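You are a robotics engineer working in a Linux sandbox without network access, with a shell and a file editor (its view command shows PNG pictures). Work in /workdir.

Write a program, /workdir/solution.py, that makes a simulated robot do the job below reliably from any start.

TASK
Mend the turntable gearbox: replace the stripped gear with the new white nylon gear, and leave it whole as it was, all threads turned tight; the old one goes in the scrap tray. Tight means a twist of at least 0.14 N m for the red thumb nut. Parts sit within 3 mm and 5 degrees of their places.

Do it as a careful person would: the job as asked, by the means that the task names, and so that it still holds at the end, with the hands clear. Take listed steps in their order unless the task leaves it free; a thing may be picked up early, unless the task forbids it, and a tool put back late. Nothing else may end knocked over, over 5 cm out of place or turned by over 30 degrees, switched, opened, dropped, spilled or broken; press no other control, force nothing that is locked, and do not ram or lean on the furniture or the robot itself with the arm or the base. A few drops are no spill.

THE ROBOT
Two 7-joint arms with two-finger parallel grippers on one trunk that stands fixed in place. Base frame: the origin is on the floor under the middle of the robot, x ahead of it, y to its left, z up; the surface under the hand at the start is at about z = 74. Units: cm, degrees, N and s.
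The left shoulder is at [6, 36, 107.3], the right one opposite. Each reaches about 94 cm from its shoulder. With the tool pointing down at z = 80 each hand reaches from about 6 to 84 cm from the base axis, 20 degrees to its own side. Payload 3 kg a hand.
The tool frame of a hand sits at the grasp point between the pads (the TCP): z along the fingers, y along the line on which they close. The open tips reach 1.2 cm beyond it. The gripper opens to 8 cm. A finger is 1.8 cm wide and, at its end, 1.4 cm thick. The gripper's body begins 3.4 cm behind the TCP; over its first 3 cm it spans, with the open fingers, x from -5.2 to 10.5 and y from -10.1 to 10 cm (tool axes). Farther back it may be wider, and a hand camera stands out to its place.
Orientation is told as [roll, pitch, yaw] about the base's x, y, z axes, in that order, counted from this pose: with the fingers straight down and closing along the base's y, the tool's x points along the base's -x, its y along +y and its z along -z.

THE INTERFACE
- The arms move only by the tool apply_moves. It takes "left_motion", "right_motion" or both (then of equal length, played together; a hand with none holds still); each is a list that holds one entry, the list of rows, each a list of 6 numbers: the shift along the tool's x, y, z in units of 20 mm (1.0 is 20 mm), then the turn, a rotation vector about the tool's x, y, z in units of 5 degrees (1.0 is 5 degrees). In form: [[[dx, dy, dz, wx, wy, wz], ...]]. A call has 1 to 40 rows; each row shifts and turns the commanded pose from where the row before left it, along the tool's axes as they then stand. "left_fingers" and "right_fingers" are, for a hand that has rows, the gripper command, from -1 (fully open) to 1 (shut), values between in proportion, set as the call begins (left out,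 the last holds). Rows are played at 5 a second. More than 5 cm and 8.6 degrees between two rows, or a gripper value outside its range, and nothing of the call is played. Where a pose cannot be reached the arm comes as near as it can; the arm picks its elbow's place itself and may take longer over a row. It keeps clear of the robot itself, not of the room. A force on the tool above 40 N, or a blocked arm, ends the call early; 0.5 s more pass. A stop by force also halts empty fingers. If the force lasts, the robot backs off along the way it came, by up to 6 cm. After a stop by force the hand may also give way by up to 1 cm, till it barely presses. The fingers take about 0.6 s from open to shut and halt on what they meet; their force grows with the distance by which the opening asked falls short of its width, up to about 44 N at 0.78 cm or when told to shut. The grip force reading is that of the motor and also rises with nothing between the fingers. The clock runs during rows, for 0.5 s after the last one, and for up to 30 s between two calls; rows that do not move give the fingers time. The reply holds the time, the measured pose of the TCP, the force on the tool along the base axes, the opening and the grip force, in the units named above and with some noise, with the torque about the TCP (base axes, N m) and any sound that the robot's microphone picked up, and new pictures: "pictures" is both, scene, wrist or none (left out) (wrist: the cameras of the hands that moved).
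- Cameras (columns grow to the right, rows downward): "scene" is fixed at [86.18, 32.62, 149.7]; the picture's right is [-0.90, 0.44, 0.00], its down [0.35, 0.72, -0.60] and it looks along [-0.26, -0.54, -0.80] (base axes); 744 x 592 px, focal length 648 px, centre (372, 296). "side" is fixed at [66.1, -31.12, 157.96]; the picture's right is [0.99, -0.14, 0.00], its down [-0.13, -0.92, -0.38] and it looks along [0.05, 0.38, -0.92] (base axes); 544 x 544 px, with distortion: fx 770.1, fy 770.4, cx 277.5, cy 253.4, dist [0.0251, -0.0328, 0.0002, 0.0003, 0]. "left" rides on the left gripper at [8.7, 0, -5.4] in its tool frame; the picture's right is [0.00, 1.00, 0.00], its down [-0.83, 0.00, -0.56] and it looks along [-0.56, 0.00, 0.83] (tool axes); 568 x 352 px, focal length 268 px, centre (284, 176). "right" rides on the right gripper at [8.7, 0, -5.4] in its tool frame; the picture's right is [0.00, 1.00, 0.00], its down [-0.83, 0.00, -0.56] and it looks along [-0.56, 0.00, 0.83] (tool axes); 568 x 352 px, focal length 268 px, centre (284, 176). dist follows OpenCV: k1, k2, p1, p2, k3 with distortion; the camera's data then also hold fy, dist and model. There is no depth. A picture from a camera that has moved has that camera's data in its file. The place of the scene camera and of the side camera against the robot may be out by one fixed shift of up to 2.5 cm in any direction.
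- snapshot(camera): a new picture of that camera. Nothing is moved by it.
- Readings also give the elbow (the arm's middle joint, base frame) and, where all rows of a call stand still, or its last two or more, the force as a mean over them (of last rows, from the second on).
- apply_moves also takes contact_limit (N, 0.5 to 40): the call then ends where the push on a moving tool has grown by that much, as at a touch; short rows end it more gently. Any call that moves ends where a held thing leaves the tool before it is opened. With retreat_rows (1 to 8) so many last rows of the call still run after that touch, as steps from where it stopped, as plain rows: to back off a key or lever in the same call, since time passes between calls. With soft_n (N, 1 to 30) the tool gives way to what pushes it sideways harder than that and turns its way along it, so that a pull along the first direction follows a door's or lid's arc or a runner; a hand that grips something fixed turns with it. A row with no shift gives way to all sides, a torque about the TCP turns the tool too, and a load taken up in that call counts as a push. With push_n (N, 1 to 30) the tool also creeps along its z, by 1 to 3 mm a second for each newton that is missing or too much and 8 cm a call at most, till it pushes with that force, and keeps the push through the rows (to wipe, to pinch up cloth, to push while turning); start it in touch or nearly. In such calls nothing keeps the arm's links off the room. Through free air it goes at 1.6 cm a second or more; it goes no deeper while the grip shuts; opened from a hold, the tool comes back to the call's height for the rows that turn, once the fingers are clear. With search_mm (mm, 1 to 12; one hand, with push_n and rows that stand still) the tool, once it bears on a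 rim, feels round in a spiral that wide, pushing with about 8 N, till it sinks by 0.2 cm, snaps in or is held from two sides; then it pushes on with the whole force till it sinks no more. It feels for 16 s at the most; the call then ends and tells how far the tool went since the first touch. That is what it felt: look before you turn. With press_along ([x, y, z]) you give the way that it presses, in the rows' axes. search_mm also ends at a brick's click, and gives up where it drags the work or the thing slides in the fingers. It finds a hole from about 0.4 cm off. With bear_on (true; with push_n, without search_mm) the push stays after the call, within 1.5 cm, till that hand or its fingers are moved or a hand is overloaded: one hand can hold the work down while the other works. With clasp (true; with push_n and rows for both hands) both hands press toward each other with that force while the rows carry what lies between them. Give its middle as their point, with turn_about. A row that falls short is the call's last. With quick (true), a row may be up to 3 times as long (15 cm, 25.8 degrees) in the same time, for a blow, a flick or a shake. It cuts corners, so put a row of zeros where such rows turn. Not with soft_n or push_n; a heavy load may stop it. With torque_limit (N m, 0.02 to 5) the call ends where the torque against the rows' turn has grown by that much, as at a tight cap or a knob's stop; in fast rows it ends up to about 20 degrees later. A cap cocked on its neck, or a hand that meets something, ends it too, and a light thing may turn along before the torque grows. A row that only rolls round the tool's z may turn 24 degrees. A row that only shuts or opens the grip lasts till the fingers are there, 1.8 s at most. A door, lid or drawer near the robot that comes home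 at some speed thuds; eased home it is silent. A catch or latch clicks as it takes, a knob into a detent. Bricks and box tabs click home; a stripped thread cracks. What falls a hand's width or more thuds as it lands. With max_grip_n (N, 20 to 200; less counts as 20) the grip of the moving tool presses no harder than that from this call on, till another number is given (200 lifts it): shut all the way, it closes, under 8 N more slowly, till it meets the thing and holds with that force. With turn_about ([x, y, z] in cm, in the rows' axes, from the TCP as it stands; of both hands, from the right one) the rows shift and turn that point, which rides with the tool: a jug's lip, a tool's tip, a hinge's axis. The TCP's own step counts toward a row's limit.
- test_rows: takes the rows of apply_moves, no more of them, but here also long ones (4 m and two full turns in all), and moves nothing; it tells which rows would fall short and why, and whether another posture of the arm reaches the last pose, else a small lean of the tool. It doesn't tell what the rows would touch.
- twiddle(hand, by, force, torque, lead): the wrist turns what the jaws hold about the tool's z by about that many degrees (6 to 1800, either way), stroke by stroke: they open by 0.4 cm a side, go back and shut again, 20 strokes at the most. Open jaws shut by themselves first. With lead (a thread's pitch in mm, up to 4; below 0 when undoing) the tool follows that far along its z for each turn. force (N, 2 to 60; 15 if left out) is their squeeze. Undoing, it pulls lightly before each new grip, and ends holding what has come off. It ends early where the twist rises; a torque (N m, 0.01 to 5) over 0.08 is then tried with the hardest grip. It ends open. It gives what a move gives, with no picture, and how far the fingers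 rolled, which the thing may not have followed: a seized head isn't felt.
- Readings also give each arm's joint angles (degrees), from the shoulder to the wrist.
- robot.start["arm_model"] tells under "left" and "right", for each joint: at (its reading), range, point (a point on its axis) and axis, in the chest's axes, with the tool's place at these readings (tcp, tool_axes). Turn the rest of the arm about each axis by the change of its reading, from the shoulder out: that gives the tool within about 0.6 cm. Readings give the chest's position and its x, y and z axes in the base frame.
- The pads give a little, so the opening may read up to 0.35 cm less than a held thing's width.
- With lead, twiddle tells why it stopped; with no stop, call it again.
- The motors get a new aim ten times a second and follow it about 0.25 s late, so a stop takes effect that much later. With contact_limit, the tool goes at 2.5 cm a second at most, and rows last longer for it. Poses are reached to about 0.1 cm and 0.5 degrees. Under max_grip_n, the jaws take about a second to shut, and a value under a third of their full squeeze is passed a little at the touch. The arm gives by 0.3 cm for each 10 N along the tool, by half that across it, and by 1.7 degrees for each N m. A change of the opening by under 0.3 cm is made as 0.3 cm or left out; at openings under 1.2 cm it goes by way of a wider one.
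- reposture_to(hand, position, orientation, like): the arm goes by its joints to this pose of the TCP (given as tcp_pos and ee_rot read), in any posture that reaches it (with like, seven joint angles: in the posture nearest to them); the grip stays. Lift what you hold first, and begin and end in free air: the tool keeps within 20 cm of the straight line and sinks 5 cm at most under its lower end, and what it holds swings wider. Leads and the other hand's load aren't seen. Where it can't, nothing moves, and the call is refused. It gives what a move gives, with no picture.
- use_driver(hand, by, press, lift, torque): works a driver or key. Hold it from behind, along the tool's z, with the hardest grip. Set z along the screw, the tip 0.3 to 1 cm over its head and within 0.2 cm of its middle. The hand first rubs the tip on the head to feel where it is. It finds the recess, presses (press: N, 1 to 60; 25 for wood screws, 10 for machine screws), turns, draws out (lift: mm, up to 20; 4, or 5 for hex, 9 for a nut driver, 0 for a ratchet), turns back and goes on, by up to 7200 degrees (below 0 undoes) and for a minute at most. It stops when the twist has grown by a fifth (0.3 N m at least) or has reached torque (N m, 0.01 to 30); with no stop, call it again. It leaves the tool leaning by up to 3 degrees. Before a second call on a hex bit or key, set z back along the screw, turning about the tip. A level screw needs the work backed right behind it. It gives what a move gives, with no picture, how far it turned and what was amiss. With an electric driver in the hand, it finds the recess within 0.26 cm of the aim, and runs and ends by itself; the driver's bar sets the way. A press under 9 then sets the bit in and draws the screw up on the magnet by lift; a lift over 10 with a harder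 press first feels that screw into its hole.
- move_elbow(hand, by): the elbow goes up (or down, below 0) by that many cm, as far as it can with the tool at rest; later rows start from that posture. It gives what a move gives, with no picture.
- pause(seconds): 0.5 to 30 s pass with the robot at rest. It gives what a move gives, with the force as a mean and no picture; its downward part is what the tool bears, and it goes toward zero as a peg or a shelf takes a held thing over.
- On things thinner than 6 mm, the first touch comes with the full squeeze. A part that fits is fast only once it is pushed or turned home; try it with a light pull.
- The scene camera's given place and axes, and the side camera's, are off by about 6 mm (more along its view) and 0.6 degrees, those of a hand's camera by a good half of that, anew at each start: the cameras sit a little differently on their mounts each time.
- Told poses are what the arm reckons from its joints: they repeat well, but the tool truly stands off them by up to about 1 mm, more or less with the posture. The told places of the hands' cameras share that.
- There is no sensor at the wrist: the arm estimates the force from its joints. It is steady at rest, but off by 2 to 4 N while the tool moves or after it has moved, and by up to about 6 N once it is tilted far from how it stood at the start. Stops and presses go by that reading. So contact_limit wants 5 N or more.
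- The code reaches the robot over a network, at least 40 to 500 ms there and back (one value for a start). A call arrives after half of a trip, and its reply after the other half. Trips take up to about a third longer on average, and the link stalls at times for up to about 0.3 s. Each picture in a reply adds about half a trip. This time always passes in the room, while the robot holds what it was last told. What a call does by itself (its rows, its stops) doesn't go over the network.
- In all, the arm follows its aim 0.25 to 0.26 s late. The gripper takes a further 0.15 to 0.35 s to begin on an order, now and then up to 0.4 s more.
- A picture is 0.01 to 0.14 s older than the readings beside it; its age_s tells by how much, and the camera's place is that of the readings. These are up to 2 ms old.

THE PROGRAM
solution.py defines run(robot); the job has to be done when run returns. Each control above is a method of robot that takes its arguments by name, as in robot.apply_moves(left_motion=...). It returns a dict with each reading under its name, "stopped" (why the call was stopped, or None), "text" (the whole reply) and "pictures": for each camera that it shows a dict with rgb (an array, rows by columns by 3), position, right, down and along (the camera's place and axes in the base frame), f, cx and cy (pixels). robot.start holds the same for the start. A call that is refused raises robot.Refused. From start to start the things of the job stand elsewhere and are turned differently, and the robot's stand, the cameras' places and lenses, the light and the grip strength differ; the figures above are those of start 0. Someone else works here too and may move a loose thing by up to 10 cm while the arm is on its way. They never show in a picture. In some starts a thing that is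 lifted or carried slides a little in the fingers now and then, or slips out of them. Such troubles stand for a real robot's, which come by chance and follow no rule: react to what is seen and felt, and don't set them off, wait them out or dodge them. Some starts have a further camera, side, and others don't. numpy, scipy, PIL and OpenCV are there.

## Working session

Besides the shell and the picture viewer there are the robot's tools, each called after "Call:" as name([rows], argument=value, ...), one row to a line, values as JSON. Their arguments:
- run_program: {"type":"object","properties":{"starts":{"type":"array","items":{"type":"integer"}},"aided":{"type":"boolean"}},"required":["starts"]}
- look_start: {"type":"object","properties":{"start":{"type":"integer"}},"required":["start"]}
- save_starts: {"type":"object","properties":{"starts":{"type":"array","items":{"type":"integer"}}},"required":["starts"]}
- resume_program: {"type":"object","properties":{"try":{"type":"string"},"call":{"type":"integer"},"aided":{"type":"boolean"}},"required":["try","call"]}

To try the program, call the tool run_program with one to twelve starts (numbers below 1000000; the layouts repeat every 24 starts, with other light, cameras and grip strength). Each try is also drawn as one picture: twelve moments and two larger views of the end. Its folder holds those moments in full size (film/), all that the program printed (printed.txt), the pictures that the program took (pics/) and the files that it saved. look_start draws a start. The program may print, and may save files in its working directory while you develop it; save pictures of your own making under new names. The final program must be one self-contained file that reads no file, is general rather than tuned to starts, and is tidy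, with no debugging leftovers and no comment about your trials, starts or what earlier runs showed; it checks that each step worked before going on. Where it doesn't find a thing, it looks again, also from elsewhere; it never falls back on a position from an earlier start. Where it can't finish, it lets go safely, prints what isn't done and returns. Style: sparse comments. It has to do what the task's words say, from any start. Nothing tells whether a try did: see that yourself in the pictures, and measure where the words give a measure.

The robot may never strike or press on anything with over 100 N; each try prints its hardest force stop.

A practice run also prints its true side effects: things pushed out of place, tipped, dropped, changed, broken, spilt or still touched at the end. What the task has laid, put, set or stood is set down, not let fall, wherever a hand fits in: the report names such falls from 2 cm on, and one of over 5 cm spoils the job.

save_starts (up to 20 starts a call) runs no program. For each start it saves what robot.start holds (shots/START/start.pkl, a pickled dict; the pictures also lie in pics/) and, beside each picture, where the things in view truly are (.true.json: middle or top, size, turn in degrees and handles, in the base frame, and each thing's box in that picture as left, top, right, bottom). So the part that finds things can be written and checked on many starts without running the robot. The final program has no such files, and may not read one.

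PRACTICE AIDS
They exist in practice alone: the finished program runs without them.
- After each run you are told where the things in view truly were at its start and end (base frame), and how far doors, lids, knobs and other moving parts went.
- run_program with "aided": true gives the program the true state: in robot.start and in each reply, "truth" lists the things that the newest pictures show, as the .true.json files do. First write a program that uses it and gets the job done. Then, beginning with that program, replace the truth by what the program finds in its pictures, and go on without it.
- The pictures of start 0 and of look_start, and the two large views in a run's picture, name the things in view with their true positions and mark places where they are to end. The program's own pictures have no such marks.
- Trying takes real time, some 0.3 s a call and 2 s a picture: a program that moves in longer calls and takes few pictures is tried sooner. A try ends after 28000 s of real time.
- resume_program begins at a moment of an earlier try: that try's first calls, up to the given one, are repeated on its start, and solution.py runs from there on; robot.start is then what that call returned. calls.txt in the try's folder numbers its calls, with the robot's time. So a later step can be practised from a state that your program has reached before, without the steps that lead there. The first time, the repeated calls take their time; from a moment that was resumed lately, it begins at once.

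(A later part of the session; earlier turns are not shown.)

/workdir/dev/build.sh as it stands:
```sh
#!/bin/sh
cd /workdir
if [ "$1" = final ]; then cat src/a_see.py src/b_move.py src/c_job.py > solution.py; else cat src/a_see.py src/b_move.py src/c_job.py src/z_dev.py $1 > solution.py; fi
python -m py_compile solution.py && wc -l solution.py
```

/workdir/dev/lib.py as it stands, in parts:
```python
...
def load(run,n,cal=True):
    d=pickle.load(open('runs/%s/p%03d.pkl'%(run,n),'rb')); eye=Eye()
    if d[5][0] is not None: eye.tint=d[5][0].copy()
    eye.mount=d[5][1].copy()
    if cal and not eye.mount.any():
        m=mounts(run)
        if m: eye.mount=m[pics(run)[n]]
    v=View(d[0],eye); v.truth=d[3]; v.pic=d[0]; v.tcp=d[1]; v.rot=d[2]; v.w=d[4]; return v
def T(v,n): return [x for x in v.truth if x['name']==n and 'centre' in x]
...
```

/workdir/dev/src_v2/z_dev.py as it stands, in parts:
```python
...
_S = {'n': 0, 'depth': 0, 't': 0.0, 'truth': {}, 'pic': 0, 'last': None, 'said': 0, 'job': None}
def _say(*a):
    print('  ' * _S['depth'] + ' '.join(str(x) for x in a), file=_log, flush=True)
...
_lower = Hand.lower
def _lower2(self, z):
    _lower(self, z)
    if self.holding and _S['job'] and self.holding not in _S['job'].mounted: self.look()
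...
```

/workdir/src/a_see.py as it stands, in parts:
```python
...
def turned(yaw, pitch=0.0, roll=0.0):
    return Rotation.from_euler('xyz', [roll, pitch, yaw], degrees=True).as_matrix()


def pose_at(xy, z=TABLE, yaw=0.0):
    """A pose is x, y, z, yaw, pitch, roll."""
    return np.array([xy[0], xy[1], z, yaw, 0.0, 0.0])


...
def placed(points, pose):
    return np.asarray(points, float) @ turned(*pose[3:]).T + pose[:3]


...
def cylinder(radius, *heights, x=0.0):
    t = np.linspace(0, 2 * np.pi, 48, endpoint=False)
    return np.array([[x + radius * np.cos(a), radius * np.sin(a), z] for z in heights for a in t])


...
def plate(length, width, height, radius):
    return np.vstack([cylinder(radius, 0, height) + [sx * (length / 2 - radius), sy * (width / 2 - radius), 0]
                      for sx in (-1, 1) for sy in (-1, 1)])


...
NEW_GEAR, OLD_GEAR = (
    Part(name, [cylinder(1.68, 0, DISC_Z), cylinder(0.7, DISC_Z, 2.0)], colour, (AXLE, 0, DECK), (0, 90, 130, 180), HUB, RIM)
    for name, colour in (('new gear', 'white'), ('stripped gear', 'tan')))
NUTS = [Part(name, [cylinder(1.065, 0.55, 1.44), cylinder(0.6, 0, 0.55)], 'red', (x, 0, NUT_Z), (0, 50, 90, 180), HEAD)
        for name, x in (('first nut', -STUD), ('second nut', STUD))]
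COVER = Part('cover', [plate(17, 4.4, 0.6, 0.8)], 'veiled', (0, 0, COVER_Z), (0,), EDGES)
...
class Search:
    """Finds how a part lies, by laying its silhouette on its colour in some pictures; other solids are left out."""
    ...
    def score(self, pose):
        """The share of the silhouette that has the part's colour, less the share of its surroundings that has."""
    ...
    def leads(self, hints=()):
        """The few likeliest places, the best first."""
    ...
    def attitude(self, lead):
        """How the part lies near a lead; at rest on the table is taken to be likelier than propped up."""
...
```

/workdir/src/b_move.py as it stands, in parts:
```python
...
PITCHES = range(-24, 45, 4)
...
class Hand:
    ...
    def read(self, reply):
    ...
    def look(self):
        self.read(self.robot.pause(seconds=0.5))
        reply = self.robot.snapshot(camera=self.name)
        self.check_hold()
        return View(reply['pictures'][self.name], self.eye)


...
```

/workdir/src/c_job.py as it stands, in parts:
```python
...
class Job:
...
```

```bash
cd /workdir; cat src/c_job.py
```

```text
# ---------------------------------------------------------------- the job

LEAD = 0.1
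THREAD = 2160
TIGHT = 0.2


class Job:
    def __init__(self, robot):
        self.left, self.right = self.hands = [Hand(robot, name) for name in ('left', 'right')]
        self.case = self.home = self.tray = self.table = None
        self.views = []
        self.mounted = {OLD_GEAR, COVER, *NUTS}
        self.loose, self.leads = {}, {}
        self.tried = []
        self.undone = dict.fromkeys(NUTS, 0.0)

    def nearest(self, xy):
        return min(self.hands, key=lambda hand: hand.distance(xy))

    def holder(self, part):
        return next((hand for hand in self.hands if hand.holding is part), None)

    def lift(self, part):
        """How high a nut stands on its thread."""
        return float(np.clip(self.undone.get(part, 0), 0, THREAD)) * LEAD / 360

    def place(self, part):
        """Where a part sits on the gearbox."""
        xyz = placed(part.seat, self.case)
        return pose_at(xyz, xyz[2] + self.lift(part), self.case[3])

    def case_shapes(self):
        return BODY + [shape._replace(points=shape.points + nut.seat + [0, 0, self.lift(nut)])
                       for nut in NUTS if nut in self.mounted for shape in NUT]

    def obstacles(self, without=None, case=True):
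        poses = {part: self.place(part) for part in self.mounted if case} | self.loose
        solids = [placed(solid, pose) for part, pose in poses.items() if part is not without for solid in part.solids]
        solids += [placed(solid, self.tray) for solid in TRAY_BLOCKS]
        solids += [placed(solid, self.case) for solid in GEARBOX_BLOCKS if case]
        return Obstacles(self.table, solids)

    def park(self, hand, beyond=0.0):
        """Take a hand clear of work at this y; a load stays over free table."""
        y = hand.side * max(34, hand.side * beyond + 26)
        if hand.side * (y - hand.aim[1]) < 0.5 and (hand.holding or hand.aim[0] < 49):
            return
        pose = pose_at((48, y), TABLE + 24, -20 * hand.side)
        if hand.holding:
            spots = np.array([[[x, y + dy] for dy in (-8, 0, 8)] for x in range(52, 72)])
            room = np.minimum(value_at(self.obstacles().room, spots), value_at(self.table.inland, spots))
            pose = pose_at(spots[np.argmax(room.sum(axis=1)), 1], CLEAR, -90 * hand.side)
        hand.travel(pose)

    def use(self, hand, place=(0, 0)):
        self.park(self.right if hand is self.left else self.left, place[1])
        return hand

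    # ------------------------------------------------------------ looking

    def survey(self, wider=False):
        spots = [(58, 32), (72, 22), (58, 18), (58, 4)] + [(72, 6), (48, 12), (72, 40)] * wider
        views = []
        for hand in self.hands:
            if wider or hand.holding is not COVER:
                self.put_aside(hand)
                self.use(hand)
                for x, y in spots:
                    hand.travel(pose_at((x, y * hand.side), TABLE + 26))
                    views.append(hand.look())
        self.views = views
        self.map_table()

    def note_case(self, pose):
        self.case = pose if self.case is None else pose_at(pose, yaw=wrap(pose[3], self.case[3], 180))

    def map_table(self):
        case, tray = find_case(self.views, self.case_shapes()), find_tray(self.views)
        if case is None or tray is None:
            raise Trouble('the %s is not in sight' % ('gearbox' if case is None else 'scrap tray'))
        self.note_case(case)
        self.tray = tray
        known = [placed(solid, self.case) for solid in (plate(19, 8.6, 3.8, 1), plate(19, 6.2, 8.2, 1), block((-7.3, -2.7), (2, 8), DECK))]
        known += [placed(plate(13, 10.5, 3.2, 1), tray)]
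        for part in PARTS:
            if part not in self.mounted and not self.holder(part):
                self.leads[part] = self.search(part, self.views).leads()
                known += [placed(plate(*part.size + [2, 2, 1], 1), pose) for pose in self.leads[part][:2]]
        self.table = Table(self.views, known)

    def search(self, part, views):
        others = []
        if part in NUTS:
            poses = {nut: self.place(nut) for nut in NUTS if nut in self.mounted} | self.loose
            others = [placed(cylinder(1.3, -0.2, 1.7), poses[nut]) for nut in NUTS if nut is not part and nut in poses]
            others += [placed(plate(11.6, 9.1, 3.0, 0.8), self.tray)]
        return Search(views, part, others)

    def examine(self, part, lead):
        """Look at a place from four sides. Returns whether the part is there, and notes how it lies."""
        for _ in range(3):
            hand = min(self.hands, key=lambda h: h.distance(lead) + 15 * bool(h.holding))
            self.put_aside(hand)
            self.use(hand, lead)
            middle, views = hand.mid_yaw(lead), []
            for turn in np.array([135, 45, -45, -135]) * (1 if hand.aim[3] > middle else -1):
                pose = pose_at(lead, CLEAR + 1, middle + turn)
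                hand.travel(pose_at(hand.within_reach(along(pose, -4)), *pose[2:4]))
                views.append(hand.look())
            search = self.search(part, views)
            found = best_of([(pose, search.score(pose)) for pose in map(search.attitude, search.leads([lead]))], 0.7)
            if found is None:
                return False
            self.loose[part] = cover_facing(views, found) if part is COVER and stands(found) else found
            if gap(found, lead) < 3:
                break
            lead = found
        return True

    def find(self, part):
        """See how a loose part lies: near its last place, or else wherever a survey hints at it."""
        leads = [self.loose.pop(part)] if part in self.loose else []
        for wider in (False, True, None):
            if any(self.examine(part, lead) for lead in leads):
                return self.loose[part]
            if wider is not None:
                self.survey(wider)
                leads = self.leads[part]
        raise Trouble('the %s is not to be found' % part.name)

    def calibrate(self):
        """Learn how each camera sits on its hand, from pictures taken while the hand turns over the gearbox."""
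        seen = []
        for hand in self.hands:
            xy = self.use(hand, self.case).within_reach(self.case, 76.5)
            views = []
            for turn in (105, 35, -35, -105):
                hand.travel(pose_at(xy, CLEAR + 0.5, hand.mid_yaw(xy) + turn * hand.side))
                views.append(hand.look())
            guess = find_case(views, BODY)
            for pose in [self.case] + [guess] * (guess is not None):
                hand.eye.mount = np.zeros(6)
                pose, score = fit(views, self.case_shapes(), pose, FLAT, (24, 24, 16, 16, 12, 8, 8, 4, 4, 2, 2), True)
                if score > 0.65:
                    self.note_case(pose)
                    break
            else:
                hand.eye.mount = np.zeros(6)
                raise Trouble('the gearbox does not match in the %s camera' % hand.name)
            seen += views
        return seen

    def locate(self, hand):
        """Measure the gearbox's pose from straight above it. Returns the pictures."""
        for _ in range(4):
            xy, views = self.use(hand, self.case).within_reach(self.case), []
            yaw = hand.yaw_along(xy, self.case[3])
            for turn in (wrap(yaw + 90, hand.mid_yaw(xy), 180), yaw):
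                hand.travel(pose_at(xy, CLEAR + 0.5, turn))
                views.append(hand.look())
            pose = best_of([fit(views, self.case_shapes(), self.case, FLAT, reaches)
                            for reaches in ((4, 4, 2, 2), (16, 12, 8, 4, 2, 2))], 0.55)
            if pose is None:
                self.survey()
                continue
            moved, self.case = gap(pose, self.case), pose
            if moved < 0.6:
                return views
        raise Trouble('the gearbox cannot be located')

    def locate_tray(self, hand):
        for _ in range(4):
            xy = self.use(hand, self.tray).within_reach(self.tray)
            hand.travel(pose_at(xy, CLEAR + 4, hand.bearing(xy)))
            tray = find_tray([hand.look()])
            if tray is None:
                self.survey()
                continue
            moved, self.tray = gap(tray, self.tray), tray
            if moved < 1.0:
                return
        raise Trouble('the scrap tray cannot be located')

    # ------------------------------------------------------------ loose parts

    def approach(self, hand, part, pitches=PITCHES):
        """The best pose in which to grip a loose part, and its cost: crowding, lean, and the tilt that would be left."""
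        place, obstacles = self.loose[part], self.obstacles(part)
        grip, axis = part.grip(place), turned(*place[3:])[:, 2]
        centre, floor = placed([0, 0, grip.height], place), part.lowest(place)
        yaws = place[3] + np.array([0, 180]) if part is COVER else heading(axis) + np.arange(0, 360, 7.5)
        options = [(np.inf, None)]
        for yaw, pitch in itertools.product(wrap(yaws, hand.mid_yaw(centre)), pitches):
            if hand.can_stand(centre, yaw, pitch):
                pose = np.array([*centre[:2], max(centre[2] - 0.3, floor + grip.tips + tip_depth(pitch)), yaw, pitch, 0])
                ahead, across, up = axis @ turned(yaw)
                cost = obstacles.crowding(centre[None], *pose[2:5], grip.opening)[0]
                cost += 8 * abs(across) + 0.04 * righting(pitch, np.degrees(np.arctan2(ahead, up)))[1]
                cost += 0.015 * abs(pitch) + 0.002 * abs(yaw - hand.bearing(centre))
                cost += sum(np.exp(-np.abs(wrap(pose - old)[3:]).sum() / 30) for old in self.tried if gap(old, pose) < 1)
                options.append((cost, pose))
        return min(options, key=lambda option: option[0])

    def pick(self, hand, part, exact=False):
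        """Take a loose part; exactly means from straight above, with the part upright in the fingers."""
        place, pose = self.loose[part], self.approach(hand, part, [0] if exact else PITCHES)[1]
        if pose is None:
            raise Trouble('the %s is out of reach' % part.name)
        self.tried.append(pose.copy())
        self.use(hand, pose).travel(raised(pose, CLEAR), opening=part.grip(place).opening)
        if exact:
            found = self.measure(hand.look(), part)
            pose[:2] += found[:2] - place[:2]
            place = found
            hand.move(raised(pose, CLEAR))
        hand.lower(pose[2] + 2.2)
        if hand.look().share('wood', placed(0.5 * part.points + 0.5 * part.middle, place)) > 0.5:
            raise Trouble('the %s has been moved' % part.name)
        hand.take(part, place, pose, exact)
        del self.loose[part]
        if part in NUTS and gap(place, self.place(part)) < 0.5 and hand.is_anchored():
            self.mounted.add(part)
            raise Trouble('the %s is on its thread' % part.name)
        hand.shift(1.5, step=0.5)

    def measure(self, view, part):
        """The pose of a part that stands under the hand."""
        search = self.search(part, [view])
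        place = search.refine(self.loose[part], (0, 1), steps=(0.2, 0.1, 0.05, 0.025))
        if search.score(place) < 0.6 or gap(place, self.loose[part]) > 0.5:
            raise Trouble('the %s is not where it was' % part.name)
        if part is NEW_GEAR:
            place, contrast = find_bore(view, place, 0.3)
            if contrast < 0.2:
                raise Trouble('the new gear shows no bore')
            place[3] = tooth_angle(view, place)
        return place

    def set_down(self, hand, spots, costs, floor=TABLE):
        """Stand what a hand holds on the best of some spots, as upright as it can be, and let go."""
        part, obstacles = hand.holding, self.obstacles()
        pitch = hand.aim[4]
        ahead, _, up = turned(0, pitch) @ hand.axes[:, 2]
        tilt = np.degrees(np.arctan2(ahead, up))
        options = []
        for lean, yaw in itertools.product({round(righting(pitch, tilt)[0]), 0}, range(-180, 180, 15)):
            load = (part.points @ hand.axes.T + hand.offset) @ turned(yaw, lean).T
            z = floor + max(-load[:, 2].min(), tip_depth(lean))
            cost = costs + obstacles.crowding(spots, z + 0.2, yaw, lean, hand.opening)
            cost += 0.1 * abs(tilt + lean - pitch) * (part is not OLD_GEAR) + 0.003 * np.abs(wrap(yaw - hand.aim[3]))
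            xy = spots[:, None] + load[::6, :2]
            room = np.minimum(value_at(obstacles.room, xy), value_at(self.table.inland, xy)).min(axis=1)
            cost += 2 * np.maximum(3 - room, 0) + 1e3 * ~hand.can_stand(spots, yaw, lean)
            spot = spots[np.argmin(cost)]
            options.append((cost.min(), np.array([*spot, z, wrap(yaw, hand.mid_yaw(spot)), lean, 0])))
        pose = min(options, key=lambda option: option[0])[1]
        self.use(hand, pose).travel(raised(pose, CLEAR))
        hand.lower(pose[2] + 1.6)
        if hand.touch(pose[2] - 0.9) < pose[2] - 0.8:
            raise Trouble('the %s found nothing to stand on' % part.name)
        self.loose[part] = pose_at(placed(hand.offset, pose), floor, pose[3] + hand.twist() * (part is COVER))
        hand.release()
        hand.shift(2.5, step=0.8)

    def put_aside(self, hand, receiver=None):
        """Stand whatever a hand holds on free table nearby, where it or another hand can take it again."""
        if not hand.holding:
            return
        obstacles, receiver, near = self.obstacles(), receiver or hand, hand.aim[:2]
        spots = near + np.array(list(itertools.product(np.arange(-36, 36.1, 1.5), repeat=2)))
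        inland = value_at(self.table.inland, spots)
        keep = (value_at(obstacles.room, spots) > 3) & (inland > 3) & (np.abs(receiver.distance(spots) - 62) < REACH - 64)
        spots, inland = spots[keep], inland[keep]
        if not len(spots):
            raise Trouble('there is no free place on the table')
        ways = near + np.linspace(0, 1, 10)[:, None] * (spots - near)[:, None]
        costs = 0.1 * np.linalg.norm(spots - near, axis=1) + 0.3 * np.maximum(11 - inland, 0)
        costs += 2 * (np.linalg.norm(ways - self.tray[:2], axis=2).min(axis=1) < 7)
        costs += 2 * np.min([obstacles.crowding(spots, TABLE + 1.4, yaw, 0, 5.0)
                             for yaw in receiver.mid_yaw(near) + np.arange(-105, 106, 15)], axis=0)
        self.set_down(hand, spots, costs)

    def bring(self, part, hand, exact=True):
        """Have a part lie where a hand can take it, moving it and setting it upright as often as that needs."""
        for _ in range(8):
            if self.holder(part):
                self.put_aside(self.holder(part), hand)
            place = self.find(part)
            costs = {h: self.approach(h, part)[0] + 2 * bool(h.holding) for h in self.hands}
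            porter = min(costs, key=costs.get)
            if (stands(place) or not exact) and self.approach(hand, part, [0] if exact else PITCHES)[0] < costs[porter] + 2:
                return
            self.put_aside(porter)
            self.pick(porter, part)
        raise Trouble('the %s cannot be set ready' % part.name)

    def fetch(self, hand, part):
        """Take a loose part afresh, with the gearbox's pose newly measured."""
        if hand.holding is not part:
            self.put_aside(hand)
        self.bring(part, hand)
        self.locate(hand)
        self.pick(hand, part, exact=True)

    def lift_off(self, hand, part, height, rise):
        """Take a part straight up from its seat."""
        self.put_aside(hand)
        self.locate(hand)
        place = self.place(part)
        pose = pose_at(place, place[2] + height, hand.yaw_along(place, place[3]))
        hand.travel(raised(pose, CLEAR), opening=part.grip(place).opening)
        hand.take(part, place, pose)
        self.mounted.remove(part)
        hand.shift(rise, step=0.3)

    def seat(self, hand, period, depth):
        """Lower a held part over its pins, which stand this deep in it, feeling for them if it lands on top."""
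        part, place = hand.holding, self.place(hand.holding)
        yaw = wrap(place[3] - hand.twist(), hand.yaw_along(place, place[3]) if period < 360 else hand.mid_yaw(place), period)
        pose = hand.placing(place, yaw)
        self.use(hand, pose).travel(raised(pose, CLEAR))
        hand.lower(pose[2] + depth + 1.4)
        hand.settle(raised(pose, pose[2] + depth + 1.1))
        if hand.touch(pose[2] - 0.6) > pose[2] + 0.25:
            hand.play([hand.aim.copy()] * 3, push_n=8, search_mm=5)
            hand.touch(pose[2] - 0.6)
        if hand.pose[2] > pose[2] + 0.25:
            # It may have slid in the fingers: feel how high it stands beside its pins.
            low = hand.pose.copy()
            hand.shift(depth + 0.6, step=0.3)
            hand.move(raised(pose_at(along(low, 0, 0.8), yaw=yaw), hand.aim[2]))
            top = hand.touch(low[2])
            hand.shift(0.6)
            hand.settle(raised(low, hand.aim[2]))
            if top < low[2] + depth - 0.35 or hand.touch(low[2] - 0.3) > top - depth + 0.35:
                raise Trouble('the %s does not go home' % part.name)
        if hand.pose[2] < pose[2] - 0.5:
            raise Trouble('the %s does not meet its seat' % part.name)
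        self.mounted.add(part)
        hand.release()
        hand.shift(2.5, step=0.5)

    # ------------------------------------------------------------ the gearbox's place

    def prepare(self):
        self.survey(self.table is not None)
        views = self.calibrate()
        self.case = case = facing(views + self.views, self.case)
        self.map_table()
        self.case = case
        if self.leads[NEW_GEAR]:
            self.loose[NEW_GEAR] = self.leads[NEW_GEAR][0]
        self.find(NEW_GEAR)
        self.locate(self.nearest(case))
        self.home = self.case.copy()

    def workable(self, pose, reach):
        studs = [along(pose, x) for x in (-STUD, STUD)]
        return all(hand.distance(pose) < reach for hand in self.hands) and all(self.nearest(xy).distance(xy) < reach for xy in studs)

    def work_place(self):
        """The nearest place to which the gearbox can slide so that both hands can work on it."""
        field = self.obstacles(case=False).room
        plan = [[x, y, 0] for x in np.linspace(-8.5, 8.5, 9) for y in (-3.4, 0, 3.4)] + [[-6.5, 7, 0], [-3.5, 7, 0]]
        plan = placed(plan, self.case)
        room = min(2.0, value_at(field, plan).min() - 0.3)
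        options = []
        for shift in itertools.product(np.arange(-18, 18.1, 0.5), repeat=2):
            shift = np.array([*shift, 0])
            if self.workable(self.case + [*shift, 0, 0, 0], REACH - 1):
                way = plan + np.linspace(0, 1, 12)[:, None, None] * shift
                squeeze = np.maximum(room - value_at(field, way), 0).max()
                overhang = (value_at(self.table.inland, plan + shift) < 1).sum()
                if overhang <= 6:
                    options.append((np.linalg.norm(shift) + 10 * squeeze + overhang, shift))
        if not options:
            raise Trouble('there is no room for the gearbox within reach')
        return self.case + [*min(options, key=lambda option: option[0])[1], 0, 0, 0]

    def slide_case(self, goal):
        """Ease the gearbox over the table by its cover, which the nuts hold."""
        hand = min(self.hands, key=lambda h: max(h.distance(self.case), h.distance(goal)))
        self.locate(hand)
        x = min(np.arange(-4, 4.1, 0.25), key=lambda x: abs(x + 0.5) + 10 * max(
            0, max(hand.distance(along(p, x)) for p in (self.case, goal)) - REACH - 0.7))
        yaw, z = hand.yaw_along(self.case, self.case[3]), TABLE + COVER_Z + 0.3
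        hand.travel(pose_at(along(self.case, x), CLEAR, yaw), opening=EDGES.opening)
        hand.lower(z + 0.3)
        hand.settle(raised(hand.aim, z), 0.04)
        hand.grip(COVER, self.place(COVER), 200)
        try:
            hand.shift(0.6, step=0.2)
            hand.move(pose_at(along(goal, x), z + 0.6, yaw + wrap(goal[3] - self.case[3])), step=0.6, turn=2.0, ease=True)
            self.case = goal.copy()
        finally:
            hand.to_height(z, step=0.2)
            hand.release()
        self.locate(hand)

    def draw_near(self):
        for slides in range(4):
            if self.workable(self.case, REACH):
                return slides and self.calibrate()
            self.slide_case(self.work_place())
        raise Trouble('the gearbox stays out of reach')

    def put_back(self):
        for _ in range(3):
            if gap(self.case, self.home) < 0.2 and abs(wrap(self.case[3] - self.home[3])) < 1.5:
                return
            self.slide_case(self.home)
        if gap(self.case, self.home) > 1:
            raise Trouble('the gearbox is not back in its place')

    # ------------------------------------------------------------ nuts

    def nut_pose(self, hand, nut, turn):
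        place = self.place(nut)
        return pose_at(place, place[2] + 1.55, hand.mid_yaw(place) + turn)

    def over_nut(self, hand, nut, turn):
        self.put_aside(hand)
        self.locate(hand)
        pose = self.nut_pose(hand, nut, turn)
        hand.travel(raised(pose, CLEAR), opening=HEAD.opening)
        hand.lower(pose[2] + 0.3)
        hand.settle(pose, 0.05)

    def stroke(self, hand, nut, sense, stiff=False):
        """Wind the wrist back, take a fresh grip on a nut and turn it: sense 1 undoes."""
        hand.release()
        hand.move(self.nut_pose(hand, nut, -sense * SWING))
        hand.grip(nut, self.place(nut), 40 if stiff else 25)
        self.undone[nut] += sense * 2 * SWING
        if stiff:
            hand.shift(0, sense * 45, turn=5.0)
        hand.shift(sense * LEAD * 2 * SWING / 360, sense * (2 * SWING - 45 * stiff))

    def take_nut_off(self, nut):
        hand = self.nearest(self.place(nut))
        if nut in self.mounted:
            self.over_nut(hand, nut, -SWING)
            for count in range(14):
                self.stroke(hand, nut, 1, stiff=not count)
                if self.undone[nut] >= THREAD - 2 * SWING and not hand.is_anchored():
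                    break
            else:
                raise Trouble('the %s does not come off' % nut.name)
            self.mounted.remove(nut)
        self.bring(nut, hand)

    def start_nut(self, hand, nut):
        """Set a held nut on its stud and turn it till a pull shows that the thread has caught."""
        self.undone[nut] = THREAD
        pose = self.nut_pose(hand, nut, SWING)
        hand.travel(raised(pose, CLEAR))
        hand.lower(pose[2] + 1.5)
        hand.settle(raised(pose, pose[2] + 1.2))
        if hand.touch(pose[2] - 0.55) > pose[2] - 0.4:
            hand.shift(-0.1)
            hand.shift(-LEAD * 2 * SWING / 360, -2 * SWING, turn=10.0)
            if hand.is_anchored():
                self.undone[nut] -= 2 * SWING
                return self.mounted.add(nut)
        raise Trouble('the %s does not catch its thread' % nut.name)

    def tighten(self, hand, nut):
        while self.undone[nut] > 3 * SWING:
            self.stroke(hand, nut, -1)
        hand.release()
        hand.settle(self.nut_pose(hand, nut, 0) + [0, 0, 0.1, 0, 0, 0], 0.05)
        firm = 0
        for _ in range(6):
            stopped, rolled = hand.twiddle(by=720, force=25, torque=TIGHT, lead=10 * LEAD)
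            self.undone[nut] -= rolled
            firm = firm + 1 if 'torque' in stopped else 0
            if firm > 1 and (rolled < 45 or self.undone[nut] < -3 * SWING):
                break
        else:
            raise Trouble('the %s does not get tight' % nut.name)
        self.undone[nut] = 0.0
        hand.jaws(HEAD.opening)
        hand.settle(self.nut_pose(hand, nut, 0), 0.05)
        hand.grip(nut, self.place(nut))
        hand.shift(0, -20, turn=2.0)
        hand.release()
        hand.shift(2.0, step=0.5)

    def put_nut_on(self, nut):
        hand = self.nearest(self.place(nut))
        if nut in self.mounted:
            self.over_nut(hand, nut, SWING)
        else:
            self.fetch(hand, nut)
            self.start_nut(hand, nut)
        self.tighten(hand, nut)
        views = self.locate(hand)
        pose, score = fit(views, NUT, self.place(nut), [0.2, 0.2, 1, 0, 0, 0], (12, 8, 4, 2, 2))
        if score < 0.4 or pose[2] > TABLE + NUT_Z + 0.25:
            self.undone[nut] = THREAD
            self.take_nut_off(nut)
            raise Trouble('the %s is not down on the cover' % nut.name)

    # ------------------------------------------------------------ cover and gears

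    def take_cover_off(self):
        if COVER in self.mounted:
            self.lift_off(self.left, COVER, 0.0, 2.0)
        elif not self.holder(COVER):
            self.bring(COVER, self.left)
        self.park(self.left, self.case[1])

    def in_tray(self, place):
        x, y, z = (placed(OLD_GEAR.middle, place) - self.tray[:3]) @ turned(self.tray[3])
        return abs(x) < 4.6 and abs(y) < 3.4 and z < 2.5

    def scrap_old_gear(self):
        hand = self.right
        if hand.holding is not OLD_GEAR:
            self.locate_tray(hand)
            if OLD_GEAR in self.mounted:
                self.lift_off(hand, OLD_GEAR, 2.2, 3.2)
            elif self.in_tray(self.find(OLD_GEAR)) and self.approach(hand, OLD_GEAR)[0] > 8:
                return
            else:
                self.bring(OLD_GEAR, hand, exact=False)
                self.pick(hand, OLD_GEAR)
        shifts = np.array(list(itertools.product(np.arange(-3, 3.1, 0.5), np.arange(-1.5, 1.6, 0.5), [0])))
        self.set_down(hand, placed(shifts, self.tray)[:, :2], 0.5 * np.linalg.norm(shifts, axis=1), TABLE + TRAY_FLOOR)
        if not self.in_tray(self.find(OLD_GEAR)):
            raise Trouble('the stripped gear is not in the tray')

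    def fit_new_gear(self):
        hand, seat = self.right, self.place(NEW_GEAR)
        if NEW_GEAR not in self.mounted:
            self.fetch(hand, NEW_GEAR)
            self.seat(hand, 360 / TEETH, 2.4)
        views = self.locate(hand)
        if min(view.share('white', placed(cylinder(1.25, DISC_Z), self.place(NEW_GEAR))) for view in views) < 0.6:
            raise Lost('the new gear is not on its axle', NEW_GEAR, seat)

    def put_cover_on(self):
        hand = self.left
        if hand.holding is COVER:
            self.locate(hand)
        else:
            self.fetch(hand, COVER)
        try:
            self.seat(hand, 360, 1.3)
        except Trouble:
            self.put_aside(hand)
            raise

    # ------------------------------------------------------------ the whole

    def back_off(self):
        """Let go of what is fast on the gearbox, and lift the hands."""
        for hand in self.hands:
            with suppress(Trouble):
                if hand.holding in self.mounted:
                    hand.release()
                if hand.aim[2] < CLEAR - 0.2:
                    hand.to_height(CLEAR, step=0.8)

    def finish(self):
        self.back_off()
        for hand in self.hands:
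            with suppress(Trouble):
                self.put_aside(hand)
            with suppress(Trouble):
                if hand.holding:
                    hand.touch(TABLE + 1)
                    hand.release()
                self.park(hand)

    def steps(self):
        yield 'find the parts', self.prepare
        yield 'bring the gearbox within reach', self.draw_near
        for nut in NUTS:
            yield 'take the %s off' % nut.name, partial(self.take_nut_off, nut)
        yield 'fetch the new gear', partial(self.bring, NEW_GEAR, self.right)
        yield 'take the cover off', self.take_cover_off
        yield 'put the stripped gear in the tray', self.scrap_old_gear
        yield 'fit the new gear', self.fit_new_gear
        yield 'put the cover on', self.put_cover_on
        for nut in NUTS:
            yield 'put the %s on tight' % nut.name, partial(self.put_nut_on, nut)
        yield 'put the gearbox back in its place', self.put_back

    def attempt(self, step):
        """Try a step a few times. Returns what stood in its way, if anything."""
        for _ in range(6):
            try:
                step()
                return None
            except Trouble as trouble:
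                reason = str(trouble)
                if isinstance(trouble, Lost) and not (trouble.part is COVER and self.mounted & {*NUTS}):
                    self.mounted.discard(trouble.part)
                    self.loose[trouble.part] = trouble.place
                self.back_off()
        return reason


def run(robot):
    job = Job(robot)
    steps = list(job.steps())
    for number, (_, step) in enumerate(steps):
        reason = job.attempt(step)
        if reason:
            print('Stopped because %s. Not done: %s.' % (reason, ', '.join(name for name, _ in steps[number:])))
            break
    job.finish()
```

```bash
cd /workdir; cat src/z_dev.py; echo ------; cat dev/f_drop.py; echo -----; cat dev/lib.py; echo ----; cat dev/show.sh; echo ----; cat dev/held.py
```

```text
# ================= development hooks (not part of the final program) =================
import pickle as _pk, functools as _ft, traceback as _tb, time as _time, sys as _sys
np.set_printoptions(precision=2, suppress=True, linewidth=220)
_log = open('log.txt', 'w')
_S = {'n': 0, 'depth': 0, 't': 0.0, 'truth': {}, 'pic': 0, 'last': None, 'said': 0, 'job': None}
def _say(*a):
    print('  ' * _S['depth'] + ' '.join(str(x) for x in a), file=_log, flush=True)
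def _note(k, kw, rep):
    h = kw.get('hand') or kw.get('camera') or ('left' if 'left_motion' in kw else 'right')
    if k == 'snapshot':
        _S['pic'] += 1; last = _S['last']; job = _S['job']
        eye = getattr(job, h).eye if h in ('left', 'right') else None
        _pk.dump((rep['pictures'][h], last.get(h + '_tcp_pos'), last.get(h + '_ee_rot'), rep.get('truth'), last.get(h + '_grip_width'), eye and (eye.tint, eye.mount)), open('p%03d.pkl' % _S['pic'], 'wb'))
        ch, by, held = [], {}, ''
        for x in rep.get('truth') or []:
            if 'centre' in x and 'shirt' not in x['name']:
                by.setdefault(x['name'], []).append((*x['centre'], x['yaw'], x['tilt']))
                if eye and last[h + '_grasp_force'] > 8 and x['name'] in ('red thumb nut', 'white nylon gear', 'stripped gear', 'gearbox cover'):
                    ro, pi, ya = last[h + '_ee_rot']
                    d = (np.array(x['centre']) - last[h + '_tcp_pos']) @ turned(ya, pi, ro)
                    if np.linalg.norm(d) < 2.5: held = ' HELD %s %s tilt %s' % (x['name'].split()[-2], d, x['tilt'])
        for n, v in by.items():
            for x in v:
                if x not in _S['truth'].get(n, []) and n not in ('brass gear', 'black gear'):
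                    ch.append('%s%s' % (n.split()[-1] if 'gear' != n.split()[-1] else n.split()[0], x))
            _S['truth'][n] = (v + [x for x in _S['truth'].get(n, []) if x not in v])[:2 if 'nut' in n else 1]
        _say('#%d PIC %d %s%s' % (_S['n'], _S['pic'], h, held), ' '.join(ch))
        return
    if k == 'test_rows': return
    _S['last'] = rep
    ex = [l for l in rep['text'].split('\n') if not l.startswith(('left', 'right', 'chest', 'time', 'stops so far'))]
    if k != 'pause' or ex:
        o = {a: b for a, b in kw.items() if not a.endswith('motion') and a != 'hand' and np.isscalar(b)}
        _say('#%d %.0f %s %s' % (_S['n'], _S['t'], h[0], '' if k == 'apply_moves' else k), rep[h + '_tcp_pos'], rep[h + '_ee_rot'], 'F', rep[h + '_force'], 'w', rep[h + '_grip_width'], rep[h + '_grasp_force'],
             ' '.join('%s=%.2f' % (a.split('_')[-1] if 'fingers' in a else a, b) for a, b in o.items()), ' | '.join(ex).replace('the force on the tool changed by as much as was asked; the commanded pose is now the measured', 'contact')[:230])
class _Proxy:
    def __init__(s, robot):
        s.r = robot; s.start = robot.start; s.Refused = robot.Refused; _S['last'] = robot.start
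    def __getattr__(s, k):
        f = getattr(s.r, k)
        def call(**kw):
            rep = f(**kw); _S['n'] += 1; _S['t'] = rep.get('time_s', _S['t'])
            try: _note(k, kw, rep)
            except Exception as e: _say('LOGERR', repr(e))
            return rep
        return call
def _short(x):
    if isinstance(x, Hand): return x.name
    if hasattr(x, 'name'): return x.name
    if isinstance(x, View): return 'view'
    if isinstance(x, (list, tuple)): return '[..]' if len(x) > 3 else '[' + ','.join(_short(y) for y in x) + ']'
    if isinstance(x, np.ndarray) and x.size > 8: return 'arr'
    if isinstance(x, float): return '%.2f' % x
    return str(x)[:80]
def _trace(cls, name):
    f = getattr(cls, name)
    @_ft.wraps(f)
    def g(self, *a, **k):
        _S['job'] = self
        _say('>', name, *[_short(x) for x in a]); _S['depth'] += 1
        try:
            r = f(self, *a, **k)
        except Trouble as t:
            _S['depth'] -= 1
            if not getattr(t, 'said', 0):
                t.said = 1; _say('TROUBLE', name, t); _S['said'] += 1
                if _S['said'] <= 4: print('T#%d %s: %s' % (_S['n'], name, str(t)[:70]))
            raise
        except BaseException:
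            _S['depth'] -= 1; raise
        _S['depth'] -= 1
        extra = ''
        if name in ('locate', 'calibrate', 'map_table'): extra = 'case %s' % self.case[[0, 1, 3]]
        if name == 'calibrate': extra += ' mounts %s %s' % (self.left.eye.mount, self.right.eye.mount)
        if name == 'map_table': extra += ' tray %s loose %s' % (self.tray[[0, 1, 3]], {p.name: v for p, v in self.loose.items()})
        if r is not None or extra: _say('<', name, _short(r) if r is not None else '', extra)
        return r
    setattr(cls, name, g)
for _n, _f in list(vars(Job).items()):
    if callable(_f) and _n not in ('__init__', 'use', 'nearest', 'case_shapes', 'fields', 'workable', 'approach', 'holder', 'steps', 'lift', 'place', 'park', 'nut_pose', 'attempt', 'put_aside'):
        _trace(Job, _n)
_anch = Hand.is_anchored
def _anchored(self):
    r = _anch(self); _say('ANCHORED', r, 'base %.1f' % np.median(self.unloaded)); return r
Hand.is_anchored = _anchored
_fit = fit
def fit(views, shapes, pose, slack, reaches=(8, 4, 2, 2), calibrate=False):
    r = _fit(views, shapes, pose, slack, reaches, calibrate)
    if _sys._getframe(1).f_code.co_name in ('calibrate', 'locate') or _sys._getframe(2).f_code.co_name == 'locate':
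        _say('fit', r[0], '%.2f' % r[1])
    return r
_lower = Hand.lower
def _lower2(self, z):
    _lower(self, z)
    if self.holding and _S['job'] and self.holding not in _S['job'].mounted: self.look()
Hand.lower = _lower2
_LEFTS = [[57.08, 14.54, 100.26], [53.03, 22.41, 109.6], [57.34, 17.81, 106.55], [55.61, 22.09, 107.13], [49.43, 22.77, 106.95], [55.21, 14.01, 102.28], [50.83, 27.85, 101.67], [51.4, 16.04, 109.5], [49.74, 26.68, 104.64], [64.57, 18.46, 99.79], [59.68, 15.53, 100.56], [54.45, 19.45, 100.1], [57.33, 28.51, 102.87], [50.34, 26.34, 101.67], [59.67, 25.81, 109.02], [62.82, 22.24, 99.49], [48.5, 22.26, 107.26], [53.38, 19.9, 105.58], [51.09, 14.37, 105.24], [53.68, 15.75, 104.58], [55.82, 18.07, 100.1], [62.44, 30.73, 105.24], [63.44, 21.76, 107.25], [63.41, 24.21, 107.96]]
_START = None
_run = run
def run(robot):
    global _START
    t0 = _time.time()
    _START = int(np.argmin(np.linalg.norm(np.array(_LEFTS) - robot.start['left_tcp_pos'], axis=1)))
    _say('START', _START)
    try:
        _run(_Proxy(robot))
    except Exception:
        print('CRASH', _tb.format_exc()[-160:]); _say(_tb.format_exc())
    _say('END sim %.0f real %.0f calls %d pics %d troubles %d' % (_S['t'], _time.time() - t0, _S['n'], _S['pic'], _S['said']))
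------

# ---- simulated slips: (part name, n-th travel while held, share of the way)
_FAULTS = {16: ('first nut', 1, 0.5), 17: ('second nut', 1, 0.8), 18: ('new gear', 1, 0.6), 19: ('cover', 1, 0.7),
           20: ('stripped gear', 1, 0.55), 21: ('cover', 1, 1.0), 22: ('first nut', 1, 0.2), 23: ('stripped gear', 1, 0.3)}
_cnt = {}
_travel = Hand.travel
def _travel2(self, pose, **o):
    f = _FAULTS.get(_START)
    if f and self.holding and self.holding.name == f[0]:
        _cnt[f[0]] = _cnt.get(f[0], 0) + 1
        if _cnt[f[0]] == f[1]:
            if self.aim[2] < CLEAR - 0.2: self.to_height(CLEAR, step=2.0, ease=True)
            mid = self.aim + (pose - self.aim) * f[2]
            self.move(self.aim + (mid - self.aim) * 0.6, ease=True)
            part, self.holding = self.holding, None
            _say('FAULT drop', part.name)
            self.move(mid, step=1.0, opening=part.width + 0.6)
            self.holding = part
            self.jaws(0)
    _travel(self, pose, **o)
Hand.travel = _travel2
-----
import sys,pickle,re,glob; sys.path.insert(0,'/workdir/src'); sys.path.insert(0,'/workdir/dev')
import numpy as np, cv2
src=''.join(open('/workdir/src/'+f).read() for f in ('a_see.py','b_move.py','c_job.py'))
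exec(src,globals())
from ov import *
np.set_printoptions(precision=2,suppress=True,linewidth=200)
def mounts(run):
    for l in open('runs/%s/log.txt'%run):
        m=re.search(r'< calibrate .*mounts \[([^]]*)\] \[([^]]*)\]',l)
        if m: return {'left':np.array(m[1].split(),float),'right':np.array(m[2].split(),float)}
def pics(run):
    return {int(m[1]):m[2] for m in (re.search(r'PIC (\d+) (\w+)',l) for l in open('runs/%s/log.txt'%run)) if m}
def load(run,n,cal=True):
    d=pickle.load(open('runs/%s/p%03d.pkl'%(run,n),'rb')); eye=Eye()
    if d[5][0] is not None: eye.tint=d[5][0].copy()
    eye.mount=d[5][1].copy()
    if cal and not eye.mount.any():
        m=mounts(run)
        if m: eye.mount=m[pics(run)[n]]
    v=View(d[0],eye); v.truth=d[3]; v.pic=d[0]; v.tcp=d[1]; v.rot=d[2]; v.w=d[4]; return v
def T(v,n): return [x for x in v.truth if x['name']==n and 'centre' in x]
def true_case(v):
    c=T(v,'gearbox case')[0]; p=pose_at(c['centre'],yaw=c['yaw']); p[:2]=along(p,0,-1.8); return p
def crop_at(v,p,half=40,sc=3,gamma=0.8,items=()):
    px=v.project(np.array(p,float)[None])[0]
    if not v.shows(px[None])[0]: return None
    return overlay(v,items,sc,gamma,0,(px[0],px[1],2*half,2*half))
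def label(im,t):
    im=im.copy(); cv2.putText(im,t,(3,14),0,0.45,(255,255,255),1,cv2.LINE_AA); return im
----
#!/bin/sh
# show.sh run from to
awk -v a=$2 -v b=$3 '{ if (match($0,/^ *#[0-9]+/)) { n=substr($0,RSTART,RLENGTH); sub(/ *#/,"",n); n+=0 } if (n>=a && n<=b) print }' runs/$1/log.txt | grep -vE "^ *(fit |> identify|> sight|< locate|> stroke)" | sed -E 's/^ *//; s/F \[([^,]*), ([^,]*), ([^]]*)\]/F \1 \2 \3/; s/stopped in row ([0-9]*) \([a-z]* hand\): /STOP \1 /; s/the force on the tool changed by as much.*/contact/; s/ +/ /g' | cut -c1-${4:-135}
----
import sys,re,glob,numpy as np
for d in sorted(glob.glob('runs/%s_start*'%sys.argv[1]), key=lambda s:int(s.split('start')[1])):
    out=[]; last={}
    for l in open(d+'/log.txt'):
        if re.search(r'> (pick|take_|scrap_)',l): last={}
        m=re.search(r'#(\d+) PIC (\d+) (\w+) HELD (\w+) \[([^]]*)\] tilt (\d+)',l)
        if m:
            v=np.array(m[5].split(),float); k=m[4]; t=int(m[6])
            nom={'thumb':(0,0,-0.7),'nylon':(0,0,-1.1),'stripped':(0,0,-1.1),'gearbox':(0.8,0,-0.2)}[k]
            dv=v-nom
            if k=='thumb' and -0.6<dv[2]<0: dv[2]=0
            if np.abs(dv).max()>0.27 or t>2: out.append('#%s %s %s t%d'%(m[1],k[:5],np.round(v,1).tolist(),t))
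    print(d.split('start')[1], '; '.join(out))
```

```bash
cd /workdir; python - <<'E'
import re
s=open('src/z_dev.py').read()
s=s.replace("""def _lower2(self, z):
    _lower(self, z)
    if self.holding and _S['job'] and self.holding not in _S['job'].mounted: self.look()
""","""def _lower2(self, z, slack=0.25):
    r = _lower(self, z, slack)
    if self.holding and _S['job'] and self.holding not in _S['job'].mounted: self.look()
    return r
""")
s=s.replace("'fields', 'workable', 'approach', 'holder', 'steps', 'lift', 'place', 'park', 'nut_pose', 'attempt', 'put_aside')","'obstacles', 'search', 'note_case', 'workable', 'approach', 'holder', 'steps', 'lift', 'place', 'park', 'nut_pose', 'attempt', 'put_aside')")
s=s.replace("""        if name == 'map_table': extra += ' tray %s loose %s' % (self.tray[[0, 1, 3]], {p.name: v for p, v in self.loose.items()})
""","""        if name == 'map_table': extra += ' tray %s leads %s' % (self.tray[[0, 1, 3]], {p.name: [x[:3] for x in v] for p, v in self.leads.items() if p not in self.mounted})
        if name == 'examine' and r: extra = 'pose %s centre %s' % (self.loose[a[0]], placed(a[0].middle, self.loose[a[0]]))
""")
s=s.replace("_anch = Hand.is_anchored","""_appr = Job.approach
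def _approach(self, hand, part, pitches=PITCHES):
    r = _appr(self, hand, part, pitches); _say('approach', hand.name, len(pitches), '%.2f' % r[0], r[1]); return r
Job.approach = _approach
_score = Search.score
def _score2(self, pose):
    r = _score(self, pose)
    if _sys._getframe(2).f_code.co_name == 'examine' or _sys._getframe(1).f_code.co_name in ('examine', 'measure'):
        if _sys._getframe(1).f_code.co_name != 'leads': _say('score', pose, '%.2f' % r)
    return r
Search.score = _score2
_anch = Hand.is_anchored""")
open('src/z_dev.py','w').write(s)
s=open('dev/f_drop.py').read()
s=s.replace("opening=part.width + 0.6","opening=self.held_width + 0.6")
open('dev/f_drop.py','w').write(s)
E
dev/build.sh; cat dev/t26.py; cat dev/ov.py; python --version; nproc
```

```text
1481 solution.py
exec(open('dev/lib.py').read()); exec(open('dev/finder.py').read())
import time
def tilt(p): return np.degrees(np.arccos(turned(*p[3:])[2,2]))
def test(run,ns,part,name):
    views=[add_masks(load(run,n)) for n in ns]
    tr=[]; 
    for v in views: tr+= [(tuple(t['centre']),t['yaw'],t['tilt']) for t in T(v,name)]
    others=[]
    if part is NUTP:
        t=[x for v in views for x in T(v,'scrap tray')][0]
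        others=[placed(plate(11.6,9.1,3.0,0.8),pose_at(t['centre'],yaw=t['yaw']))]
        others+=[cylinder(1.3,-0.8,0.9)+c for c,_,_ in set(tr) if c[2]>80.5]
    t0=time.time(); f=Search(views,part,others).find()
    print(run,part.name,'%.1fs'%(time.time()-t0),'truth',set(tr))
    for p,s in f: print('   ',placed(part.middle,p),'yaw %.0f tilt %.0f score %.2f'%(p[3],tilt(p),s))
test('028_start16',range(33,41),NUTP,'red thumb nut')
test('028_start17',range(25,33),NUTP,'red thumb nut')
test('030_start30',range(47,55),NUTP,'red thumb nut')
test('028_start23',range(34,39),OLD,'stripped gear')
test('028_start23',range(41,48),OLD,'stripped gear')
test('030_start32',range(54,58),OLD,'stripped gear')
test('028_start19',range(32,40),COV,'gearbox cover')
test('028_start21',range(32,40),COV,'gearbox cover')
test('028_start21',range(32,40),NEW,'white nylon gear')
test('028_start19',range(32,40),NEW,'white nylon gear')
test('030_start32',range(1,9),NEW,'white nylon gear')
import cv2,numpy as np
def overlay(v,items,sc=2,gamma=0.7,reach=3,box=None):
    im=(255*(v.pic['rgb'][:,:,::-1]/255.)**gamma).astype(np.uint8)
    im=cv2.resize(im,None,fx=sc,fy=sc,interpolation=cv2.INTER_CUBIC)
    P=lambda p:tuple(np.round(((p+.5)*sc-.5)*16).astype(int).tolist())
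    for sh,pose in items:
        _,px,n=v.outline(sh,pose)
        for p in px:
            if np.abs(p).max()<2000: cv2.circle(im,P(p),16,(0,255,0),-1,cv2.LINE_AA,4)
        if reach:
            _,q,n,_=v.edges(sh,pose,reach)
            for p in q: cv2.circle(im,P(p),16,(255,0,255),-1,cv2.LINE_AA,4)
    if box is not None:
        x,y,w,h=[int(a*sc) for a in box]
        im=cv2.copyMakeBorder(im,h,h,w,w,cv2.BORDER_CONSTANT)[max(0,y+h-h//2):y+h+h//2,max(0,x+w-w//2):x+w+w//2]
    return im
def grid(ims,cols,f='v/m.png'):
    h=max(i.shape[0] for i in ims); w=max(i.shape[1] for i in ims)
    ims=[np.pad(i,((0,h-i.shape[0]),(0,w-i.shape[1]),(0,0))) for i in ims]
    while len(ims)%cols: ims.append(np.zeros_like(ims[0]))
    cv2.imwrite(f,np.vstack([np.hstack(ims[i:i+cols]) for i in range(0,len(ims),cols)]))
Python 3.13.15
2
```

```bash
cd /workdir; cat > dev/t28.py <<'E'
exec(open('dev/lib.py').read())
import time
def tilt(p): return np.degrees(np.arccos(turned(*p[3:])[2,2]))
def test(run,ns,part,name):
    views=[load(run,n) for n in ns]
    tr=[]; 
    for v in views: tr+= [(tuple(t['centre']),t['yaw'],t['tilt']) for t in T(v,name)]
    others=[]
    if part in NUTS:
        t=[x for v in views for x in T(v,'scrap tray')][0]
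        others=[placed(plate(11.6,9.1,3.0,0.8),pose_at(t['centre'],yaw=t['yaw']))]
        others+=[cylinder(1.3,-0.8,0.9)+c for c,_,_ in set(tr) if c[2]>80.5]
    t0=time.time(); S=Search(views,part,others); L=S.leads(); t1=time.time()
    f=[S.attitude(l) for l in L]
    print(run,part.name,'%.1fs %.1fs'%(t1-t0,time.time()-t1),'truth',set(tr))
    for l,p in zip(L,f): print('   ',placed(part.middle,l),'%.2f'%S.score(l),placed(part.middle,p),'yaw %.0f tilt %.0f score %.2f'%(p[3],tilt(p),S.score(p)))
if __name__=='__main__':
  N=NUTS[0]
  test('028_start16',range(33,41),N,'red thumb nut')
  test('028_start17',range(25,33),N,'red thumb nut')
  test('030_start30',range(47,55),N,'red thumb nut')
  test('028_start23',range(34,39),OLD_GEAR,'stripped gear')
  test('028_start23',range(41,48),OLD_GEAR,'stripped gear')
  test('030_start32',range(54,58),OLD_GEAR,'stripped gear')
  test('028_start19',range(32,40),COVER,'gearbox cover')
  test('028_start21',range(32,40),COVER,'gearbox cover')
  test('028_start21',range(32,40),NEW_GEAR,'white nylon gear')
  test('030_start32',range(1,9),NEW_GEAR,'white nylon gear')
E
python dev/t28.py
```

```text
028_start16 first nut 0.3s 0.5s truth {((75.7, -1.6, 80.9), 2.0, 0), ((56.0, 2.2, 75.1), -74.0, 90)}
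    [55.78  2.17 74.72] 0.80 [55.78  2.15 74.93] yaw 358 tilt 50 score 0.84
028_start17 first nut 0.3s 1.1s truth {((62.0, 9.8, 74.8), -162.0, 0), ((67.9, -9.5, 74.8), -66.0, 0)}
    [62.01  9.91 74.72] 0.83 [62.07  9.83 74.72] yaw 117 tilt 0 score 0.85
    [67.87 -9.71 75.12] 0.81 [68.08 -9.56 74.72] yaw 195 tilt 0 score 0.83
030_start30 first nut 0.3s 1.1s truth {((59.0, 19.7, 75.1), -84.0, 90), ((66.5, -7.0, 74.8), -178.0, 0)}
    [66.37 -6.82 74.92] 0.93 [66.57 -6.82 74.93] yaw 539 tilt 50 score 0.92
    [59.06 19.8  74.72] 0.82 [59.12 19.75 75.06] yaw 543 tilt 90 score 0.89
028_start23 stripped gear 0.1s 0.5s truth {((68.1, -4.4, 75.2), 167.0, 130)}
    [68.61 -3.83 75.  ] 0.50 [68.08 -4.42 75.18] yaw 265 tilt 130 score 0.82
028_start23 stripped gear 0.2s 1.5s truth {((68.1, -4.4, 75.2), 167.0, 130)}
    [68.02 -3.71 76.5 ] 0.76 [68.07 -4.39 75.18] yaw 267 tilt 130 score 0.90
    [66.82 63.46 73.8 ] 0.43 [66.35 64.34 72.8 ] yaw 393 tilt 66 score 0.60
    [71.9  64.59 74.2 ] 0.42 [72.11 66.1  73.45] yaw 96 tilt 49 score 0.56
030_start32 stripped gear 0.1s 0.3s truth {((58.0, -24.7, 75.0), 0.0, 0)}
    [ 58.04 -24.44  75.2 ] 0.86 [ 58.  -24.6  75. ] yaw 114 tilt 0 score 0.89
028_start19 cover 0.6s 0.7s truth {((65.8, 11.5, 75.6), -28.0, 9)}
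    [65.84 11.6  75.2 ] 0.77 [65.79 11.51 75.4 ] yaw 152 tilt 9 score 0.94
    [ 70.04 -70.89  75.1 ] 0.65 [ 70.72 -71.91  74.3 ] yaw 158 tilt 0 score 0.66
    [69.04 55.06 74.9 ] 0.51 [66.86 53.29 76.2 ] yaw 40 tilt 37 score 0.58
028_start21 cover 0.8s 0.6s truth {((61.9, 20.5, 74.3), -48.0, 0)}
    [61.82 20.87 74.3 ] 0.60 [61.78 20.84 74.4 ] yaw 132 tilt 14 score 0.58
    [64.4  62.55 74.3 ] 0.52 [64.16 61.42 74.3 ] yaw 75 tilt 33 score 0.57
    [64.44 64.76 74.3 ] 0.48 [64.45 65.01 73.85] yaw 86 tilt 23 score 0.54
028_start21 new gear 0.5s 1.8s truth {((59.1, 15.7, 75.0), -138.0, 0)}
    [58.99 15.9  75.2 ] 0.84 [59.09 15.86 75.  ] yaw 185 tilt 0 score 0.86
    [ 70.53 -28.    80.  ] 0.70 [ 70.35 -28.18  79.8 ] yaw 236 tilt 26 score 0.74
    [69.63 29.23 79.3 ] 0.68 [69.84 29.23 78.7 ] yaw 367 tilt 121 score 0.71
030_start32 new gear 0.5s 1.8s truth {((76.2, 16.4, 75.0), -16.0, 0)}
    [76.03 16.5  75.4 ] 0.84 [76.24 16.55 75.  ] yaw 227 tilt 0 score 0.81
    [ 70.64 -27.68  79.8 ] 0.71 [ 70.88 -27.6   78.72] yaw 340 tilt 151 score 0.74
    [69.19 29.15 79.8 ] 0.70 [69.26 29.45 78.53] yaw 364 tilt 151 score 0.74
```

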